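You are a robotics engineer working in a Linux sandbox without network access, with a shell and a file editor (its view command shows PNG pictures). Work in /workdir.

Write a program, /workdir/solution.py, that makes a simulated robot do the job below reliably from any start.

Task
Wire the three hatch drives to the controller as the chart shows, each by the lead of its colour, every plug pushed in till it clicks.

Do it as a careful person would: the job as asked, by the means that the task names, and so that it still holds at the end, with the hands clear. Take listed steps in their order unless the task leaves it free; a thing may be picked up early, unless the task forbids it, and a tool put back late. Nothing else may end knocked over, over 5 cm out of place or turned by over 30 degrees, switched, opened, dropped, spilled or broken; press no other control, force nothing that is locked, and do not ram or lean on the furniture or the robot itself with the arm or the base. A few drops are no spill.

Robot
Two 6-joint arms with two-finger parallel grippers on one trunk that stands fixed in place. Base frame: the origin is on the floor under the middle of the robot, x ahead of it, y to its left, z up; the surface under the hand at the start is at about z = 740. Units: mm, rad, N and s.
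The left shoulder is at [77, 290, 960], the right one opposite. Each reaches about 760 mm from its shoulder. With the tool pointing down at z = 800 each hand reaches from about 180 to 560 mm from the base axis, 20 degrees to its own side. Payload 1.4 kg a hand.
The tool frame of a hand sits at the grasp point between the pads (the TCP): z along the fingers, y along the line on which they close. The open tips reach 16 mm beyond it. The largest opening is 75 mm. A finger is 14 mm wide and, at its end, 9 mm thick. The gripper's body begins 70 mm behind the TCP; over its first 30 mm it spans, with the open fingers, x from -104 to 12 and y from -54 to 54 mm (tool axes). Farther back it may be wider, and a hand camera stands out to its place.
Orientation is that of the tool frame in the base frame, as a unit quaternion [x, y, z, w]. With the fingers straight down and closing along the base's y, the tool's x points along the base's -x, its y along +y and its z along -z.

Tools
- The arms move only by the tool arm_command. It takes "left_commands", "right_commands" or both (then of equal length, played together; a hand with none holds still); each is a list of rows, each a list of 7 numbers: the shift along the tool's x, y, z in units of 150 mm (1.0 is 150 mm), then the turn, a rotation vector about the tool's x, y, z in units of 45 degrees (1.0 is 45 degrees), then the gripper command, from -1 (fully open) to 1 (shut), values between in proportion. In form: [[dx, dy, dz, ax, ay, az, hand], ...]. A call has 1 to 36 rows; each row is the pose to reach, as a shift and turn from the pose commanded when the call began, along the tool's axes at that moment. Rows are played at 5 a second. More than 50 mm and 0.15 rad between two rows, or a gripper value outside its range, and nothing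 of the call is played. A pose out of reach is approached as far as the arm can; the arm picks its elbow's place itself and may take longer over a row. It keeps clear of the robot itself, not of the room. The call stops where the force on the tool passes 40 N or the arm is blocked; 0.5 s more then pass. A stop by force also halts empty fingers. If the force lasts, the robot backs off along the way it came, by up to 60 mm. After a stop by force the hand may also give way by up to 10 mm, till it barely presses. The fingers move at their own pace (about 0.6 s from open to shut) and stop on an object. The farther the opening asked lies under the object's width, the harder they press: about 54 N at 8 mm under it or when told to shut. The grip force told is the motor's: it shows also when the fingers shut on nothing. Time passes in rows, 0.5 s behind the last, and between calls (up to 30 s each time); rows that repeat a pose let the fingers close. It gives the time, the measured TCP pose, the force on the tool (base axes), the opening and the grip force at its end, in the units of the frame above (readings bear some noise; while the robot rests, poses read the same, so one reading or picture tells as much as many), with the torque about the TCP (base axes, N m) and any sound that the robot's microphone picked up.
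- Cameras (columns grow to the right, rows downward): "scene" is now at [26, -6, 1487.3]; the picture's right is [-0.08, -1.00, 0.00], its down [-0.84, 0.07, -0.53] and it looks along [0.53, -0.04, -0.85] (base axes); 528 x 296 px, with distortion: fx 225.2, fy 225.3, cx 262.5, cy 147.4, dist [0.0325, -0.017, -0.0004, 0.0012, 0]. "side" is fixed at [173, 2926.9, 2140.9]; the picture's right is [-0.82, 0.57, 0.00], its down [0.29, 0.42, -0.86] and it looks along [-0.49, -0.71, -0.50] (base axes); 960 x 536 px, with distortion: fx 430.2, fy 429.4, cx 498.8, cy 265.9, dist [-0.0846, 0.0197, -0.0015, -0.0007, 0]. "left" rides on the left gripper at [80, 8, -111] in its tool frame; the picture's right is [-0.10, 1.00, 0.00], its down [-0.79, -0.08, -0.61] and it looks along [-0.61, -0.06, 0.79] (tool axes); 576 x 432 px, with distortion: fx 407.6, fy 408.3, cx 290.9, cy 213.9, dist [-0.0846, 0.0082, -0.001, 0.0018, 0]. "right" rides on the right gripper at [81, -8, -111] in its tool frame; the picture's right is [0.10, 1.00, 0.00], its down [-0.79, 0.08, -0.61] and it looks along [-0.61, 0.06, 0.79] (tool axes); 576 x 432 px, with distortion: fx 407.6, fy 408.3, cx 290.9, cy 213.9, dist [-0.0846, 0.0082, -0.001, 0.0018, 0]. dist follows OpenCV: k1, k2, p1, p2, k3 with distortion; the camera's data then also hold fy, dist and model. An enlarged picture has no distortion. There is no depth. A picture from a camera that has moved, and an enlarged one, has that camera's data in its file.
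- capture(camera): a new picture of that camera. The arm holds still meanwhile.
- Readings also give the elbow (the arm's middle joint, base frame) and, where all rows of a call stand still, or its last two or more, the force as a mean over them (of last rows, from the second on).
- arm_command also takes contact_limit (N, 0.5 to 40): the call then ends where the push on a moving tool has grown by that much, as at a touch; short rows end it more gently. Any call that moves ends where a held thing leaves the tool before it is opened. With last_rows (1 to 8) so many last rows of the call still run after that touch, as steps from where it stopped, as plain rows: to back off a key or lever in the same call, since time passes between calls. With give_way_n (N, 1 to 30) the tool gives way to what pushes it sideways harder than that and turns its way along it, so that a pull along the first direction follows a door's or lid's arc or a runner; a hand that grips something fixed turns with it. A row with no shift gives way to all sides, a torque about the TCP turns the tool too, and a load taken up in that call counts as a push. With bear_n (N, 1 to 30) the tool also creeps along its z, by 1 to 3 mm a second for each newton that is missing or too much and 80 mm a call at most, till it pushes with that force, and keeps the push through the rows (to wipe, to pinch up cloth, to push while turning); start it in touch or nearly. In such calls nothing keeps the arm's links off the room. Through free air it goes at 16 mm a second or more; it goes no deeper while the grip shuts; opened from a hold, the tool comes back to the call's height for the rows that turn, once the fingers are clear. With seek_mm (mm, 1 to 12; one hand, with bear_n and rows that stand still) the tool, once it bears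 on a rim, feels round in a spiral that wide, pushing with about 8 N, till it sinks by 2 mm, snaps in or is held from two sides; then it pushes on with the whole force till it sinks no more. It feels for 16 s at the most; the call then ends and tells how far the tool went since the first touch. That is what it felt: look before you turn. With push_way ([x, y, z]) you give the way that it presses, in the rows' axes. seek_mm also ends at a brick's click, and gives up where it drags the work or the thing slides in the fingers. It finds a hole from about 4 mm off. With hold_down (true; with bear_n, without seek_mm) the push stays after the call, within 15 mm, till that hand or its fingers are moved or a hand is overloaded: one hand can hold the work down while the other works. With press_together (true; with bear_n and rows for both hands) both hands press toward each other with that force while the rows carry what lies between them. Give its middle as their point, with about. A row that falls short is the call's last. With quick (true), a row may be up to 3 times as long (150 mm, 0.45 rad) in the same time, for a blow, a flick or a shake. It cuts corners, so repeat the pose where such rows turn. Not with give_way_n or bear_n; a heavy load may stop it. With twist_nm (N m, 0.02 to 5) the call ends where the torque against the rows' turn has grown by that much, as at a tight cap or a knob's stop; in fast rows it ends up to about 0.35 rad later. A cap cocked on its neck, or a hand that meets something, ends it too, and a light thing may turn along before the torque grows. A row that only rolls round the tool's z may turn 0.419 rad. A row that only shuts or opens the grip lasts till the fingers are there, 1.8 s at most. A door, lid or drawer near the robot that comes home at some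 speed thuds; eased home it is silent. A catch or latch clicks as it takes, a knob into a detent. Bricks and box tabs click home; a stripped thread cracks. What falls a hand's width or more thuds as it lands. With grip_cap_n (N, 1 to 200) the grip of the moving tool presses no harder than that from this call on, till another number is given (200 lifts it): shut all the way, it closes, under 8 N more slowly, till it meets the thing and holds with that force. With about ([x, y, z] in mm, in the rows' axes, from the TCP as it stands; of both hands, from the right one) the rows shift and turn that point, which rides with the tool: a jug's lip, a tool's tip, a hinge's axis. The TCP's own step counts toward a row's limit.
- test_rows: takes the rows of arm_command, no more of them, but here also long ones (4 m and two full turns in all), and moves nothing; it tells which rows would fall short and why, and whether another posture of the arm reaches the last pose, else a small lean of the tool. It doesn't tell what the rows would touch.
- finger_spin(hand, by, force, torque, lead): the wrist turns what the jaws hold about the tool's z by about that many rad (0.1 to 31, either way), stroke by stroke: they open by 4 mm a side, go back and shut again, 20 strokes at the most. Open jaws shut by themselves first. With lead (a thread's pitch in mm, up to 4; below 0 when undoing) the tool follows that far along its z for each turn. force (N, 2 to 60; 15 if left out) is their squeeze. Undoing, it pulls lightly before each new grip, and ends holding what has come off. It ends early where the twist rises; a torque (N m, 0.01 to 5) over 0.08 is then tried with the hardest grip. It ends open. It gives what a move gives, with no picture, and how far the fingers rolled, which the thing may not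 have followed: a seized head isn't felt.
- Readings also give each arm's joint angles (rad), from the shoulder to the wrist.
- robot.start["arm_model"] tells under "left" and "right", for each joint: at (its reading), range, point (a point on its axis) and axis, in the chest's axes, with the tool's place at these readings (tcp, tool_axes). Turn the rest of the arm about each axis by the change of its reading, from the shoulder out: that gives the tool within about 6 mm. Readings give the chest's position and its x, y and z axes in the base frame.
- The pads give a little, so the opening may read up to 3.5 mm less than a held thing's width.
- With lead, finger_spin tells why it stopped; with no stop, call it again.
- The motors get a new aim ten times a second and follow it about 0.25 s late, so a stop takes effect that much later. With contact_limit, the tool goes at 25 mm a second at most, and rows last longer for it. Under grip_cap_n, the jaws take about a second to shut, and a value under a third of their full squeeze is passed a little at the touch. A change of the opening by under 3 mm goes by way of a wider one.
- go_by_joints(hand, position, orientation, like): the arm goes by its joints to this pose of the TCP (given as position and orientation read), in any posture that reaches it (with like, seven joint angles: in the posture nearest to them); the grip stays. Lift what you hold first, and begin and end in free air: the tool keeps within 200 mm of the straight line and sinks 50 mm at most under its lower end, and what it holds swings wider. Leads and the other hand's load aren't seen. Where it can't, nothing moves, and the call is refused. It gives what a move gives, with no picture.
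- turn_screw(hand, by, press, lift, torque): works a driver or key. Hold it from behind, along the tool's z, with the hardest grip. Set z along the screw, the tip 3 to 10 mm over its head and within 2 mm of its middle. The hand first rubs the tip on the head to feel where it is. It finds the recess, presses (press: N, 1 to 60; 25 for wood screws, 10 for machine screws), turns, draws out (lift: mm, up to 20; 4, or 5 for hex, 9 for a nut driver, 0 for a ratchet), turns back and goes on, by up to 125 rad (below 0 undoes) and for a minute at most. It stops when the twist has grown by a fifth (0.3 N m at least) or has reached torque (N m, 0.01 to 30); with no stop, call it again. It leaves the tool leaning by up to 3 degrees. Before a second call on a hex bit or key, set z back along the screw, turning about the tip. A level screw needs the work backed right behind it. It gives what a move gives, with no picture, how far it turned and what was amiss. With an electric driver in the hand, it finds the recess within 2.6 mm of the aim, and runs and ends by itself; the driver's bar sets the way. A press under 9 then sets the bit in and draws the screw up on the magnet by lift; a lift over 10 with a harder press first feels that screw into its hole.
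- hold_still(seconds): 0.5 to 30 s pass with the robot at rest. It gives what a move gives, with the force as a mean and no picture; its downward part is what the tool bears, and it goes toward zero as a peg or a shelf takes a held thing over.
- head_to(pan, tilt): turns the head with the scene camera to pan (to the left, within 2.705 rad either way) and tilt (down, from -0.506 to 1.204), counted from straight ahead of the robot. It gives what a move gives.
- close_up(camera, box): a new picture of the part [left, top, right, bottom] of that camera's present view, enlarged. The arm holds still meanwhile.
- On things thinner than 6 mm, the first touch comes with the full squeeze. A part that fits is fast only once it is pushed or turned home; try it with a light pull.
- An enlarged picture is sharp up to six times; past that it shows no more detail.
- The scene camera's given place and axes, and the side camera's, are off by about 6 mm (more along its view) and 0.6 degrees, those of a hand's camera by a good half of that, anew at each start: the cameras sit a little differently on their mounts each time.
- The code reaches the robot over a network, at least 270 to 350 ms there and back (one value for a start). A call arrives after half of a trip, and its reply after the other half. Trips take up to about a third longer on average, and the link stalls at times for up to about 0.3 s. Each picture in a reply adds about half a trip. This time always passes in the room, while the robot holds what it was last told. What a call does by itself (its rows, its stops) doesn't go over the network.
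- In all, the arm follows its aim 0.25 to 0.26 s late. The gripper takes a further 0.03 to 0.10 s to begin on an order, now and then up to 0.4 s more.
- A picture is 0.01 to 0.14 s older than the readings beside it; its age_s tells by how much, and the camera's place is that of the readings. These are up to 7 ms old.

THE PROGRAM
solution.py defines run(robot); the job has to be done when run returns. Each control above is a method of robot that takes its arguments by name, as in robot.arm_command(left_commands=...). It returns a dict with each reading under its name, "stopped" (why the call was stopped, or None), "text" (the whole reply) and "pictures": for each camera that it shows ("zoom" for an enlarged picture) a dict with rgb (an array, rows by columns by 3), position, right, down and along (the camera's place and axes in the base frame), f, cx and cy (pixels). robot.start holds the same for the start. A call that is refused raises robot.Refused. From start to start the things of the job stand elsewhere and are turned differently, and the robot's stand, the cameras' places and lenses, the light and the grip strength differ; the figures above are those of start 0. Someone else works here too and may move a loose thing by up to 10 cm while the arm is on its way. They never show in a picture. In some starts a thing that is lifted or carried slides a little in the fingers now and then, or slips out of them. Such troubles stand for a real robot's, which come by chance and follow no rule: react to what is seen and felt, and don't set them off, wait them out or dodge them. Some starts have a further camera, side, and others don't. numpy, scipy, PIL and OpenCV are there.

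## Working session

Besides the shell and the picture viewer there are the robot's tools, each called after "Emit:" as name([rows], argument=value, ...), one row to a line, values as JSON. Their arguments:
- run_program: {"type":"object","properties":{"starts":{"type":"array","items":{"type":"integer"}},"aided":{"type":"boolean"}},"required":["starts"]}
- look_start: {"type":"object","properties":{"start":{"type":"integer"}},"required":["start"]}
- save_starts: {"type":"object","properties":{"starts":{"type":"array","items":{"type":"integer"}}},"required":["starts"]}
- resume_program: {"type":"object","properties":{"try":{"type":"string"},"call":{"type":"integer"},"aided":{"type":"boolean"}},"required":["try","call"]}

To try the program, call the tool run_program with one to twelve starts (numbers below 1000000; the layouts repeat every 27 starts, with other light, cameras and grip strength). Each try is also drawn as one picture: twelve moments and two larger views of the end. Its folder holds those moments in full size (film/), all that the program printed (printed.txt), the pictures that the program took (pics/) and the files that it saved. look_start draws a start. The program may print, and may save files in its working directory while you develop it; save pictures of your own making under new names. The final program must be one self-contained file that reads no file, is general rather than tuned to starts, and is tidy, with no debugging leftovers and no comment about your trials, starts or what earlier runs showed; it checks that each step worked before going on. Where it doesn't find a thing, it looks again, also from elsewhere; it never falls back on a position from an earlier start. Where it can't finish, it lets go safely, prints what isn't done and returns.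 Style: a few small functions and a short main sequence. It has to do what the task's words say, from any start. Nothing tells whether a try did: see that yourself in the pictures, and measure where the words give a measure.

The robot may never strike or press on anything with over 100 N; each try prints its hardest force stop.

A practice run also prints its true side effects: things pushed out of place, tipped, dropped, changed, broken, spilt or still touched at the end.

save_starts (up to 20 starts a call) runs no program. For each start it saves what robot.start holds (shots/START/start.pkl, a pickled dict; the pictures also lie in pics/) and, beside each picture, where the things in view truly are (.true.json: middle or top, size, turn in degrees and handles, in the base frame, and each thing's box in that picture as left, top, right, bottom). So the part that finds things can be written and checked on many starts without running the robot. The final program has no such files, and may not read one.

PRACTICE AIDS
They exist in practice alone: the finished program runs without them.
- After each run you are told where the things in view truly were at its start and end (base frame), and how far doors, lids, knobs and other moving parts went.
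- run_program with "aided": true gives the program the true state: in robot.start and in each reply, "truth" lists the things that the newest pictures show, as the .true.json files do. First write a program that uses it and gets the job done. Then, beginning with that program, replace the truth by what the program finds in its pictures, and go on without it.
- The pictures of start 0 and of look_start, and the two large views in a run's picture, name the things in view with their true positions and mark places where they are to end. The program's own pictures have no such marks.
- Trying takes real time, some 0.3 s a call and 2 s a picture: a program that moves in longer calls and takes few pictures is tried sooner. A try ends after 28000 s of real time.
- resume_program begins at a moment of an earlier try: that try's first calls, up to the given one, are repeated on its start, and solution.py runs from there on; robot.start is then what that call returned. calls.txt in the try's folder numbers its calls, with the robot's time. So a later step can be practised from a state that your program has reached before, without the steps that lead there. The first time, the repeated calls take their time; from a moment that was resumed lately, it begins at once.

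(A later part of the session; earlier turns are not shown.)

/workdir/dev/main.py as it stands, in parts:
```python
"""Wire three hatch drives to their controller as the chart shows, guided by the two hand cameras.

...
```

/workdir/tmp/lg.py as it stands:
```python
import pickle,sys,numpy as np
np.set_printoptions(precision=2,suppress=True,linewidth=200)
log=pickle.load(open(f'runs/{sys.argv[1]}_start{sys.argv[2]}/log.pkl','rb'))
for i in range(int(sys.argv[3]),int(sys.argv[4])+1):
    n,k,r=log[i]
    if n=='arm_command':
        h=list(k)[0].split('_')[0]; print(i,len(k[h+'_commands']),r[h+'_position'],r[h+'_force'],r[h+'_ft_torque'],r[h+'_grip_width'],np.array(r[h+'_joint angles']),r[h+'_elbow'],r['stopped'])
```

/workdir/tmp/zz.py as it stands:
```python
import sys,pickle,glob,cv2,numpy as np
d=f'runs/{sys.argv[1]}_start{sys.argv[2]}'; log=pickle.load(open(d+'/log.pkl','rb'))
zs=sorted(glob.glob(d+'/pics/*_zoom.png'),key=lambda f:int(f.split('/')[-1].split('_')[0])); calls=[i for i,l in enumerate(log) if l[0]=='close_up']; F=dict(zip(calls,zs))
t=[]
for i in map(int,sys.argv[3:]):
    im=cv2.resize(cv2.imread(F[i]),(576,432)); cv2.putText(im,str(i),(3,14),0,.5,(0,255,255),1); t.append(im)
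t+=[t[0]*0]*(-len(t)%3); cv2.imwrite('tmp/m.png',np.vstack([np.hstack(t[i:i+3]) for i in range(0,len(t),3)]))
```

```bash
cd /workdir; for s in 45 47; do echo == $s; grep -A2000 -m1 ' check ' runs/036_start$s/trace.txt | grep -v -E '  mv|blocked|try press|roll|hover| ring \[|before|slid|first|second' | cut -c1-125 | sed 's/  */ /g; s/controller/c/' | awk '/check|seek/{printf "\n"} {printf "%s |",$0}' | cut -c1-230 | head -48; done
```

```text
== 45
245 down [ 0.4 0.1 -0.4] |246 width 13.8 |248 ! right hand out of reach, approached as far as the arm can: row 1 (row 1: the arm can't take that pose from this post |257 down [-1.1 -0.9 1.3] |258 width 13.6 |259 pressed [-17. -0.1
329 check drive 3 [-15.7 -2. 0.2] 0.91 ring 0.58 standoff 15.08 T[533 -10 783] 89 |336 down [-0.4 0. 1.6] |337 width 13.2 |339 ! left hand out of reach, approached as far as the arm can: row 1 (row 1: the arm can't take that pose 
342 check drive 3 [-14. 0.3 -0.2] 0.91 ring 0.61 standoff 15.80 T[533 -10 782] 91 |349 down [-1.3 1.2 -1. ] |350 width 13.6 |351 pressed [-10. 6.3 2.1] ['heard: snap'] [-23.5, 2.7, -0.1] |
356 check drive 3 [-14. 0.7 -0.2] 0.91 ring 0.60 standoff 15.20 T[534 -9 782] 89 |
358 check drive 2 [-16. -0.4 -0.2] 0.91 ring 0.63 standoff 15.52 T[533 135 782] 90 |362 down [-1.4 1.8 -1.1] |363 width 13.7 |
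368 check drive 2 [-17.7 0.4 -1. ] 0.91 ring 0.66 standoff 16.84 T[533 136 781] 93 |374 down [-1.7 -1.5 0.5] |375 width 13.9 |376 pressed [-17.6 -0.2 1. ] ['heard: snap'] [-0.3, -0.6, -1.9] |
380 check drive 2 [-16.7 -0.2 -1.1] 0.91 ring 0.63 standoff 16.37 T[533 135 781] 93 |386 down [-0.4 1.1 -0.4] |387 width 13.8 |388 pressed [-16.2 0.5 0.3] ['heard: snap'] [-0.1, -1.4, -2.9] |
392 check drive 2 [-16.9 0. -0.7] 0.91 ring 0.64 standoff 15.90 T[533 136 781] 91 |
394 check drive 1 [-16.3 -2.4 1.4] 0.91 ring 0.66 standoff 15.30 T[534 279 782] 90 |399 down [ 0.7 1.1 -0.6] |400 width 13.8 |
405 check drive 1 [-18.2 -5. 0.1] 0.91 ring 0.63 standoff 17.06 T[533 279 781] 93 |409 down [2.5 1.1 8.9] |410 width 0.0 |410 TROUBLE the fingers missed the plug |
414 check drive 1 [-18.7 -5.5 -0.3] 0.91 ring 0.60 standoff 18.18 T[532 278 780] 95 |418 down [1.2 0.8 7. ] |419 width 0.0 |419 TROUBLE the fingers missed the plug |
423 check drive 1 [-19.4 -5.4 -0.7] 0.91 ring 0.62 standoff 19.19 T[532 278 780] 96 |
423 red drive 1 seek |441 TROUBLE not found |450 down [-0.1 0.1 0.5] |451 width 13.7 |453 ! right hand out of reach, approached as far as the arm can: row 1 (row 1: the arm can't take that pose from this post |463 down [ 0.4 0.3 -
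542 check drive 3 [-15.4 -1.9 -0.2] 0.91 ring 0.59 standoff 15.23 T[534 -10 782] 90 |547 down [1.8 1.4 2.8] |548 width 13.5 |
553 check drive 3 [-14.5 0.8 -0.3] 0.91 ring 0.61 standoff 16.04 T[533 -9 781] 91 |558 down [ 1.4 0.6 -0.7] |559 width 13.8 |560 pressed [-14. 1.4 0. ] ['heard: snap'] [-1.4, -0.5, -1.6] |
564 check drive 3 [-14.3 0.9 -0.2] 0.91 ring 0.61 standoff 15.60 T[533 -9 782] 90 |
566 check drive 2 [-16.2 0.1 -0.2] 0.91 ring 0.64 standoff 15.96 T[533 135 781] 92 |572 down [-2.5 1.1 -1. ] |573 width 13.7 |
578 check drive 2 [-17.8 0.5 -1. ] 0.91 ring 0.66 standoff 16.78 T[533 136 781] 93 |583 down [-1.1 0.4 -1.5] |584 width 13.5 |585 pressed [-11.6 3.5 2. ] ['heard: snap'] [-29.1, 4.0, 3.3] |
590 check drive 2 [-16.9 -0.1 -0.9] 0.91 ring 0.64 standoff 16.28 T[533 135 781] 92 |594 down [-0.3 -0.2 0.8] |595 width 13.9 |596 pressed [-16.2 0.2 1.5] ['heard: snap'] [-0.5, -1.1, -1.5] |
600 check drive 2 [-17. 0.1 -0.9] 0.91 ring 0.64 standoff 16.15 T[533 135 781] 92 |619 TROUBLE not found |
620 red drive 1 seek |638 TROUBLE not found |648 down [-1.4 0.2 -2.3] |649 width 13.6 |658 down [-0.4 1. -0.3] |659 width 13.9 |660 pressed [-17.7 -0.4 -0. ] ['heard: snap'] [1.4, 1.0, -3.5] |670 down [ 0.1 -0.6 0.8] |671 width 13
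704 check drive 3 [-15.8 -1.3 -1. ] 0.91 ring 0.60 standoff 15.61 T[533 -9 782] 90 |710 down [ 2.1 -0.4 6.3] |711 width 13.7 |713 ! left hand out of reach, approached as far as the arm can: row 1 (row 1: the arm can't take that po
716 check drive 3 [-14.6 0.5 -0.3] 0.86 ring 0.48 standoff 16.49 T[533 -10 781] 93 |723 down [-0.5 1.9 -2.4] |724 width 13.9 |725 pressed [-9.8 6.5 0.1] ['heard: snap'] [-24.5, 5.3, 1.2] |
730 check drive 3 [-14.3 0.9 -0.3] 0.91 ring 0.60 standoff 15.30 T[534 -9 782] 90 |
732 check drive 2 [-16.5 0.1 -0.1] 0.91 ring 0.64 standoff 16.20 T[533 135 781] 92 |736 down [-1. 0.3 -1.6] |737 width 13.5 |
742 check drive 2 [-17.9 0.3 -1.4] 0.91 ring 0.64 standoff 17.62 T[533 135 780] 95 |749 down [ 0.4 -0.5 2.5] |750 width 13.7 |751 pressed [-16.3 0.3 3.5] ['heard: snap'] [-0.7, -1.0, -2.6] |
755 check drive 2 [-17.2 0.1 -1. ] 0.91 ring 0.64 standoff 16.54 T[533 135 781] 93 |761 down [-0.7 1.4 0.7] |762 width 13.6 |763 pressed [-16.6 0.6 1.5] ['heard: snap'] [-0.2, -1.1, -2.7] |
767 check drive 2 [-16.5 0.1 -0.7] 0.91 ring 0.64 standoff 15.48 T[534 136 782] 90 |769 ABORT |769 cpu 104.2 time 1702.0 |
== 47
234 down [-0.3 0.1 -0.1] |235 width 13.7 |244 down [-0.8 -0.7 0.4] |245 width 13.4 |246 pressed [-16.9 1.5 0.2] ['heard: snap'] [0.8, 0.3, -4.8] |256 down [-1. 0.5 -1.4] |257 width 13.7 |258 pressed [-16.8 1.8 -1.5] ['heard: snap'
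324 check drive 3 [-13.1 -2.8 2.5] 0.91 ring 0.57 standoff 15.77 T[533 -60 782] 90 |330 down [1.2 0.5 3.8] |331 width 13.7 |
336 check drive 3 [-11.7 -0.5 2.4] 0.91 ring 0.59 standoff 16.26 T[533 -60 781] 91 |340 down [ 0.7 -0. 0.9] |341 width 13.5 |342 pressed [-8.4 11.3 4.4] ['heard: snap'] [-25.3, 5.5, 1.1] |
347 check drive 3 [-11. -1. 2.8] 0.91 ring 0.58 standoff 15.90 T[534 -60 782] 91 |351 down [-0.2 -0.3 4.2] |352 width 13.7 |353 pressed [-9. 11. 6.7] ['heard: snap'] [-26.7, 7.4, 1.5] |
358 check drive 3 [-10.9 -0.9 2.3] 0.91 ring 0.53 standoff 15.69 T[534 -60 782] 91 |
360 check drive 2 [-13.7 -1.1 1.8] 0.91 ring 0.62 standoff 15.56 T[534 85 782] 90 |364 down [-0.8 -0.6 -0. ] |365 width 13.7 |
370 check drive 2 [-15.2 -1.2 0.6] 0.91 ring 0.63 standoff 17.05 T[533 85 781] 94 |374 down [-1.2 -1. 0. ] |375 width 13.5 |376 pressed [-10.7 5.7 4.1] ['heard: snap'] [-26.3, 4.3, 2.5] |
381 check drive 2 [-14.9 -1.4 0.4] 0.91 ring 0.63 standoff 16.56 T[533 85 781] 93 |386 down [ 0.8 -0.7 0.8] |387 width 13.6 |388 pressed [-14.4 1.1 1.8] ['heard: snap'] [0.0, -1.5, -1.8] |
392 check drive 2 [-14.7 -1.5 0.6] 0.91 ring 0.63 standoff 16.17 T[534 85 781] 92 |
394 check drive 1 [-14.4 -2.5 2.2] 0.91 ring 0.63 standoff 15.58 T[533 229 782] 90 |400 down [ 0.5 0.8 10. ] |401 width 0.1 |401 TROUBLE the fingers missed the plug |
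405 check drive 1 [-16.9 -3.7 0.1] 0.91 ring 0.62 standoff 18.21 T[532 228 780] 95 |409 down [-0.9 1.5 6.5] |410 width 0.2 |410 TROUBLE the fingers missed the plug |
414 check drive 1 [-17.9 -5.6 0. ] 0.91 ring 0.61 standoff 19.54 T[531 228 780] 95 |418 down [0.1 0.5 4.2] |419 width 0.0 |419 TROUBLE the fingers missed the plug |
423 check drive 1 [-18.9 -3.7 0.3] 0.92 ring 0.61 standoff 20.33 T[531 228 780] 95 |442 TROUBLE not found |
443 red drive 1 seek |461 TROUBLE not found |470 down [-0.2 -0.4 -2.7] |471 width 14.0 |480 down [-0.1 -0.6 -0.2] |481 width 13.9 |482 pressed [-16.8 1.8 0.1] ['heard: snap'] [1.3, 0.6, -3.2] |491 down [ 0.1 -0.1 -0.4] |492 width 
524 check drive 3 [-13.3 -3. 2.5] 0.91 ring 0.53 standoff 15.68 T[534 -60 782] 91 |529 down [1.5 0.8 1.6] |530 width 13.7 |
535 check drive 3 [-11.7 -1. 2. ] 0.92 ring 0.58 standoff 16.84 T[533 -60 781] 93 |539 down [ 1.1 0.7 -0. ] |540 width 13.9 |541 pressed [-8. 11.6 3.6] ['heard: snap'] [-25.0, 4.6, 0.9] |
546 check drive 3 [-11.7 -0.6 2.3] 0.91 ring 0.60 standoff 16.34 T[534 -60 781] 92 |550 down [ 0.5 -0.3 -1.4] |551 width 14.0 |552 pressed [-8.3 11.3 1.9] ['heard: snap'] [-27.4, 8.9, 3.1] |
557 check drive 3 [-10.6 -0.7 2.4] 0.91 ring 0.57 standoff 15.89 T[534 -60 782] 91 |
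559 check drive 2 [-14.1 -1.1 1.5] 0.91 ring 0.62 standoff 16.23 T[534 85 781] 92 |563 down [-0.1 0. -0.4] |564 width 13.8 |
569 check drive 2 [-15.7 -1. 0.1] 0.91 ring 0.64 standoff 17.47 T[533 85 780] 94 |573 down [ 0.3 -0.4 -0.2] |574 width 13.9 |575 pressed [-15.5 1.4 0.5] ['heard: snap'] [0.2, -2.5, -1.4] |
579 check drive 2 [-15.5 -1.2 0.4] 0.91 ring 0.64 standoff 17.05 T[533 85 781] 93 |586 down [-1.9 -0.3 0.3] |587 width 14.0 |588 pressed [-17.1 1.4 0.8] ['heard: snap'] [-0.6, -0.9, -1.5] |
592 check drive 2 [-14.7 -1.1 0.5] 0.91 ring 0.63 standoff 16.62 T[533 85 781] 92 |611 TROUBLE not found |629 TROUBLE not found |647 TROUBLE not found |
648 red drive 1 seek |666 TROUBLE not found |
666 yellow drive 2 seek |684 TROUBLE not found |
684 red drive 1 seek |702 TROUBLE not found |711 down [-1. -0.2 -0.4] |712 width 13.9 |721 down [-0.6 1. 0.1] |722 width 13.7 |723 pressed [-16.2 0.6 1.2] ['heard: snap'] [0.5, 0.5, -3.2] |
730 check drive 3 [-13.5 -2.5 2.1] 0.91 ring 0.53 standoff 15.87 T[534 -60 782] 91 |736 down [1.4 0.5 1.1] |737 width 13.9 |
742 check drive 3 [-11.7 -1.1 2. ] 0.92 ring 0.57 standoff 16.84 T[533 -61 781] 93 |746 down [ 0.6 -0.6 1.8] |747 width 13.5 |748 pressed [-8.3 11.4 4.9] ['heard: snap'] [-22.5, 2.7, 2.6] |
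753 check drive 3 [-11.7 -0.2 1.8] 0.91 ring 0.57 standoff 16.32 T[534 -60 781] 92 |757 down [ 0.6 0.5 -1. ] |758 width 13.7 |759 pressed [-8.5 11.5 1.9] ['heard: snap'] [-27.2, 9.0, 2.0] |
764 check drive 3 [-11.4 -0.3 2.2] 0.91 ring 0.56 standoff 16.05 T[534 -60 781] 91 |765 ABORT |765 cpu 118.2 time 1702.7 |
```

```bash
cd /workdir; for s in 45 47; do echo == $s; grep -A2000 -m1 ' check ' runs/036_start$s/trace.txt | grep -E 'heard:.*\||! heard' | cut -c1-100 | head; grep ' check controller' runs/036_start$s/trace.txt | head -12| cut -c1-120; done; python3 tmp/lg.py 036 45 358 392;  python3 tmp/zz.py 036 45 358 368 380 392 394 405
```

```text
== 45
239 check controller C [-17.9   0.9   1.8] 0.91 ring 0.67 standoff 15.13 T[ 533 -329  782] 89
251 check controller C [-18.9   0.3   0.8] 0.91 ring 0.67 standoff 16.38 T[ 533 -329  781] 92
263 check controller C [-18.4   0.    1.3] 0.91 ring 0.66 standoff 15.45 T[ 534 -330  782] 91
265 check controller B [-17.6   3.2  -0.1] 0.92 ring 0.61 standoff 15.52 T[ 533 -263  782] 90
277 check controller B [-17.9   3.4  -0.1] 0.91 ring 0.63 standoff 16.57 T[ 533 -264  781] 92
290 check controller B [-17.6   3.3   0.2] 0.92 ring 0.63 standoff 15.47 T[ 533 -264  782] 90
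292 check controller A [-17.3   1.5  -0.1] 0.91 ring 0.62 standoff 15.70 T[ 534 -200  782] 91
303 check controller A [-17.8  -0.4  -0.4] 0.91 ring 0.66 standoff 17.15 T[ 533 -200  780] 94
316 check controller A [-17.2  -0.7  -0.2] 0.91 ring 0.63 standoff 16.50 T[ 533 -200  781] 93
326 check controller A [-17.1  -0.6  -0.2] 0.91 ring 0.64 standoff 15.98 T[ 533 -200  781] 92
444 check controller C [-18.1   0.6   1.3] 0.91 ring 0.66 standoff 15.42 T[ 534 -330  782] 91
456 check controller C [-18.9   0.    0.7] 0.91 ring 0.63 standoff 16.77 T[ 533 -329  781] 93
== 47
228 check controller C [-16.9  -0.9  -0.3] 0.91 ring 0.62 standoff 15.09 T[ 534 -380  782] 89
240 check controller C [-18.1   1.7  -0.3] 0.91 ring 0.66 standoff 16.23 T[ 533 -380  781] 92
250 check controller C [-17.7   1.1  -0.4] 0.91 ring 0.64 standoff 16.11 T[ 533 -380  781] 92
262 check controller C [-17.7   1.8  -0. ] 0.91 ring 0.66 standoff 15.70 T[ 534 -380  782] 91
264 check controller B [-18.5   1.5   2. ] 0.91 ring 0.66 standoff 15.03 T[ 534 -314  782] 90
276 check controller B [-18.    2.   -0.2] 0.91 ring 0.66 standoff 16.42 T[ 533 -314  781] 92
286 check controller B [-19.8   1.7   2.8] 0.92 ring 0.64 standoff 15.15 T[ 533 -314  782] 90
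288 check controller A [-17.9   1.7   0.4] 0.91 ring 0.62 standoff 15.22 T[ 534 -250  782] 90
300 check controller A [-19.1   2.5  -0.3] 0.91 ring 0.63 standoff 17.31 T[ 533 -250  781] 94
310 check controller A [-18.6   2.1  -0.1] 0.91 ring 0.62 standoff 16.71 T[ 533 -250  781] 93
321 check controller A [-18.6   2.    0.1] 0.91 ring 0.63 standoff 16.55 T[ 533 -250  781] 93
464 check controller C [-17.9  -0.5   0.1] 0.91 ring 0.66 standoff 15.71 T[ 534 -380  782] 91
359 12 [512.0, 133.1, 863.6] [1.6, -0.3, 0.3] [0.02, 0.06, -0.03] 24.5 [0.43 0.47 0.   1.85 0.12 1.87 0.31] [187.8, 241.2, 1195.4] None
360 4 [511.8, 132.7, 829.1] [-0.7, 0.2, 0.8] [0.0, 0.03, -0.04] 24.5 [0.43 0.55 0.   1.89 0.01 1.87 0.31] [202.3, 235.4, 1185.7] None
361 5 [516.0, 132.9, 818.1] [0.1, -0.3, 2.5] [-0.02, 0.03, 0.02] 24.5 [ 0.43  0.58  0.    1.89 -0.03  1.87  0.31] [211.7, 230.1, 1179.9] None
362 5 [515.2, 134.2, 799.7] [0.0, -0.6, 1.5] [0.0, 0.07, -0.01] 24.5 [ 0.42  0.62  0.    1.9  -0.08  1.87  0.31] [218.7, 226.8, 1173.5] None
363 1 [515.1, 133.2, 799.6] [0.4, -1.0, 1.1] [-0.01, 0.07, -0.02] 13.7 [ 0.43  0.62  0.    1.91 -0.08  1.87  0.31] [218.3, 226.7, 1172.8] None
364 14 [512.4, 130.5, 798.5] [9.8, -2.4, 0.3] [0.01, 0.15, -0.07] 13.7 [ 0.43  0.61  0.    1.98 -0.19  1.87  0.32] [214.4, 227.3, 1177.3] None
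365 1 [496.6, 137.4, 787.4] [3.6, -0.9, -2.9] [-0.08, -0.02, -0.06] 27.7 [ 0.44  0.61  0.    1.99 -0.13  1.88  0.32] [214.4, 227.3, 1177.3] None
366 6 [484.0, 137.6, 857.9] [0.9, 1.0, -2.2] [-0.04, -0.01, -0.03] 27.7 [0.45 0.41 0.   1.97 0.1  1.88 0.33] [173.8, 244.6, 1202.3] None
367 14 [467.8, 137.4, 890.2] [-4.9, 1.2, -0.9] [0.0, -0.05, 0.03] 27.7 [0.41 0.5  0.   1.57 0.7  1.69 0.2 ] [192.0, 244.7, 1190.9] None
369 12 [511.9, 132.0, 864.4] [1.0, -0.3, 1.5] [-0.02, 0.01, -0.04] 24.9 [0.43 0.47 0.   1.85 0.12 1.88 0.32] [186.0, 239.3, 1195.4] None
370 4 [511.5, 135.6, 828.9] [-0.3, 0.2, 0.7] [-0.02, 0.01, -0.03] 24.9 [0.43 0.55 0.   1.89 0.02 1.88 0.32] [203.9, 233.2, 1184.8] None
371 5 [515.3, 134.8, 817.2] [0.7, 0.6, 1.8] [0.0, 0.06, 0.02] 24.9 [ 0.42  0.58  0.    1.89 -0.02  1.87  0.31] [211.4, 233.1, 1181.3] None
372 5 [515.6, 134.7, 817.4] [-1.6, 0.0, 1.8] [0.0, 0.01, 0.01] 24.9 [ 0.42  0.58  0.    1.89 -0.03  1.87  0.31] [211.4, 233.1, 1181.3] None
373 5 [514.9, 130.5, 817.8] [-2.5, 0.2, 1.7] [-0.02, -0.01, 0.01] 24.9 [ 0.43  0.58  0.    1.89 -0.02  1.88  0.31] [208.2, 232.2, 1181.5] None
374 5 [513.9, 130.9, 801.3] [0.4, -0.5, 0.9] [-0.01, 0.05, -0.01] 24.9 [ 0.43  0.62  0.    1.9  -0.07  1.88  0.31] [216.7, 229.0, 1176.0] None
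375 1 [514.0, 131.0, 800.8] [-1.1, -0.2, 2.0] [-0.07, 0.06, 0.0] 13.9 [ 0.43  0.62  0.    1.9  -0.07  1.88  0.31] [219.6, 227.0, 1175.2] None
376 8 [514.9, 132.2, 801.9] [-0.3, -0.6, -1.9] [0.03, 0.19, 0.03] 13.8 [ 0.43  0.62  0.    1.9  -0.07  1.87  0.31] [218.4, 227.0, 1175.1] stopped in row 8 (left hand): the arm was blocked; the commanded pose is now the measured one
377 1 [515.6, 133.7, 801.7] [-0.4, -1.0, -0.3] [-0.02, 0.07, 0.0] 28.8 [ 0.43  0.62  0.    1.9  -0.07  1.87  0.31] [218.4, 227.0, 1175.1] None
378 5 [510.4, 135.0, 860.5] [0.1, -0.3, -2.6] [-0.03, -0.04, -0.03] 28.8 [0.43 0.47 0.   1.87 0.09 1.9  0.32] [188.3, 240.9, 1195.5] None
379 13 [472.8, 139.2, 892.8] [-3.1, 1.7, -0.9] [0.0, -0.06, 0.03] 28.8 [0.4  0.49 0.   1.57 0.68 1.71 0.2 ] [192.0, 240.4, 1191.6] None
381 11 [515.4, 134.9, 865.1] [2.9, -1.0, 0.4] [0.03, 0.13, -0.1] 24.4 [0.43 0.47 0.   1.86 0.09 1.89 0.31] [186.6, 241.2, 1191.6] None
382 4 [518.2, 133.4, 832.0] [0.6, -0.6, 1.6] [0.03, 0.09, -0.03] 24.4 [0.43 0.55 0.   1.88 0.   1.89 0.31] [203.4, 233.2, 1184.4] None
383 5 [521.2, 135.3, 820.5] [-0.6, -0.8, 1.5] [0.01, 0.04, -0.02] 24.4 [ 0.42  0.58  0.    1.88 -0.04  1.89  0.31] [210.6, 230.7, 1179.7] None
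384 5 [519.6, 132.6, 819.1] [0.0, -0.7, 1.4] [-0.04, 0.03, 0.0] 24.4 [ 0.43  0.58  0.    1.89 -0.04  1.88  0.31] [212.1, 233.1, 1180.8] None
385 5 [517.3, 132.4, 817.2] [-0.2, -0.1, 0.7] [-0.04, 0.02, 0.02] 24.4 [ 0.43  0.59  0.    1.88 -0.01  1.88  0.31] [212.1, 233.1, 1180.8] None
386 5 [515.7, 133.5, 800.4] [0.6, -0.1, 1.7] [-0.02, 0.02, 0.04] 24.4 [ 0.43  0.62  0.    1.9  -0.07  1.88  0.31] [219.1, 227.8, 1174.2] None
387 1 [515.4, 132.5, 800.3] [-1.4, -0.4, 2.7] [0.01, 0.03, 0.02] 13.8 [ 0.43  0.62  0.    1.9  -0.07  1.88  0.31] [219.1, 226.8, 1174.9] None
388 8 [516.3, 132.9, 801.2] [-0.1, -1.4, -2.9] [0.04, 0.05, 0.02] 13.7 [ 0.43  0.62  0.    1.9  -0.07  1.87  0.32] [220.8, 228.8, 1175.3] stopped in row 8 (left hand): the arm was blocked; the commanded pose is now the measured one
389 1 [516.5, 134.3, 800.9] [-0.7, 0.0, 1.0] [-0.03, 0.1, -0.02] 27.5 [ 0.42  0.62  0.    1.9  -0.07  1.87  0.32] [217.7, 228.8, 1173.5] None
390 5 [510.7, 135.0, 857.4] [0.2, -0.2, -1.3] [-0.03, -0.02, -0.04] 27.5 [0.43 0.48 0.   1.88 0.08 1.9  0.32] [187.2, 242.2, 1194.1] None
391 13 [472.5, 137.5, 894.0] [-4.0, 1.9, -0.5] [-0.02, -0.04, 0.07] 27.5 [0.41 0.5  0.   1.56 0.69 1.71 0.21] [192.6, 241.9, 1194.0] None
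```

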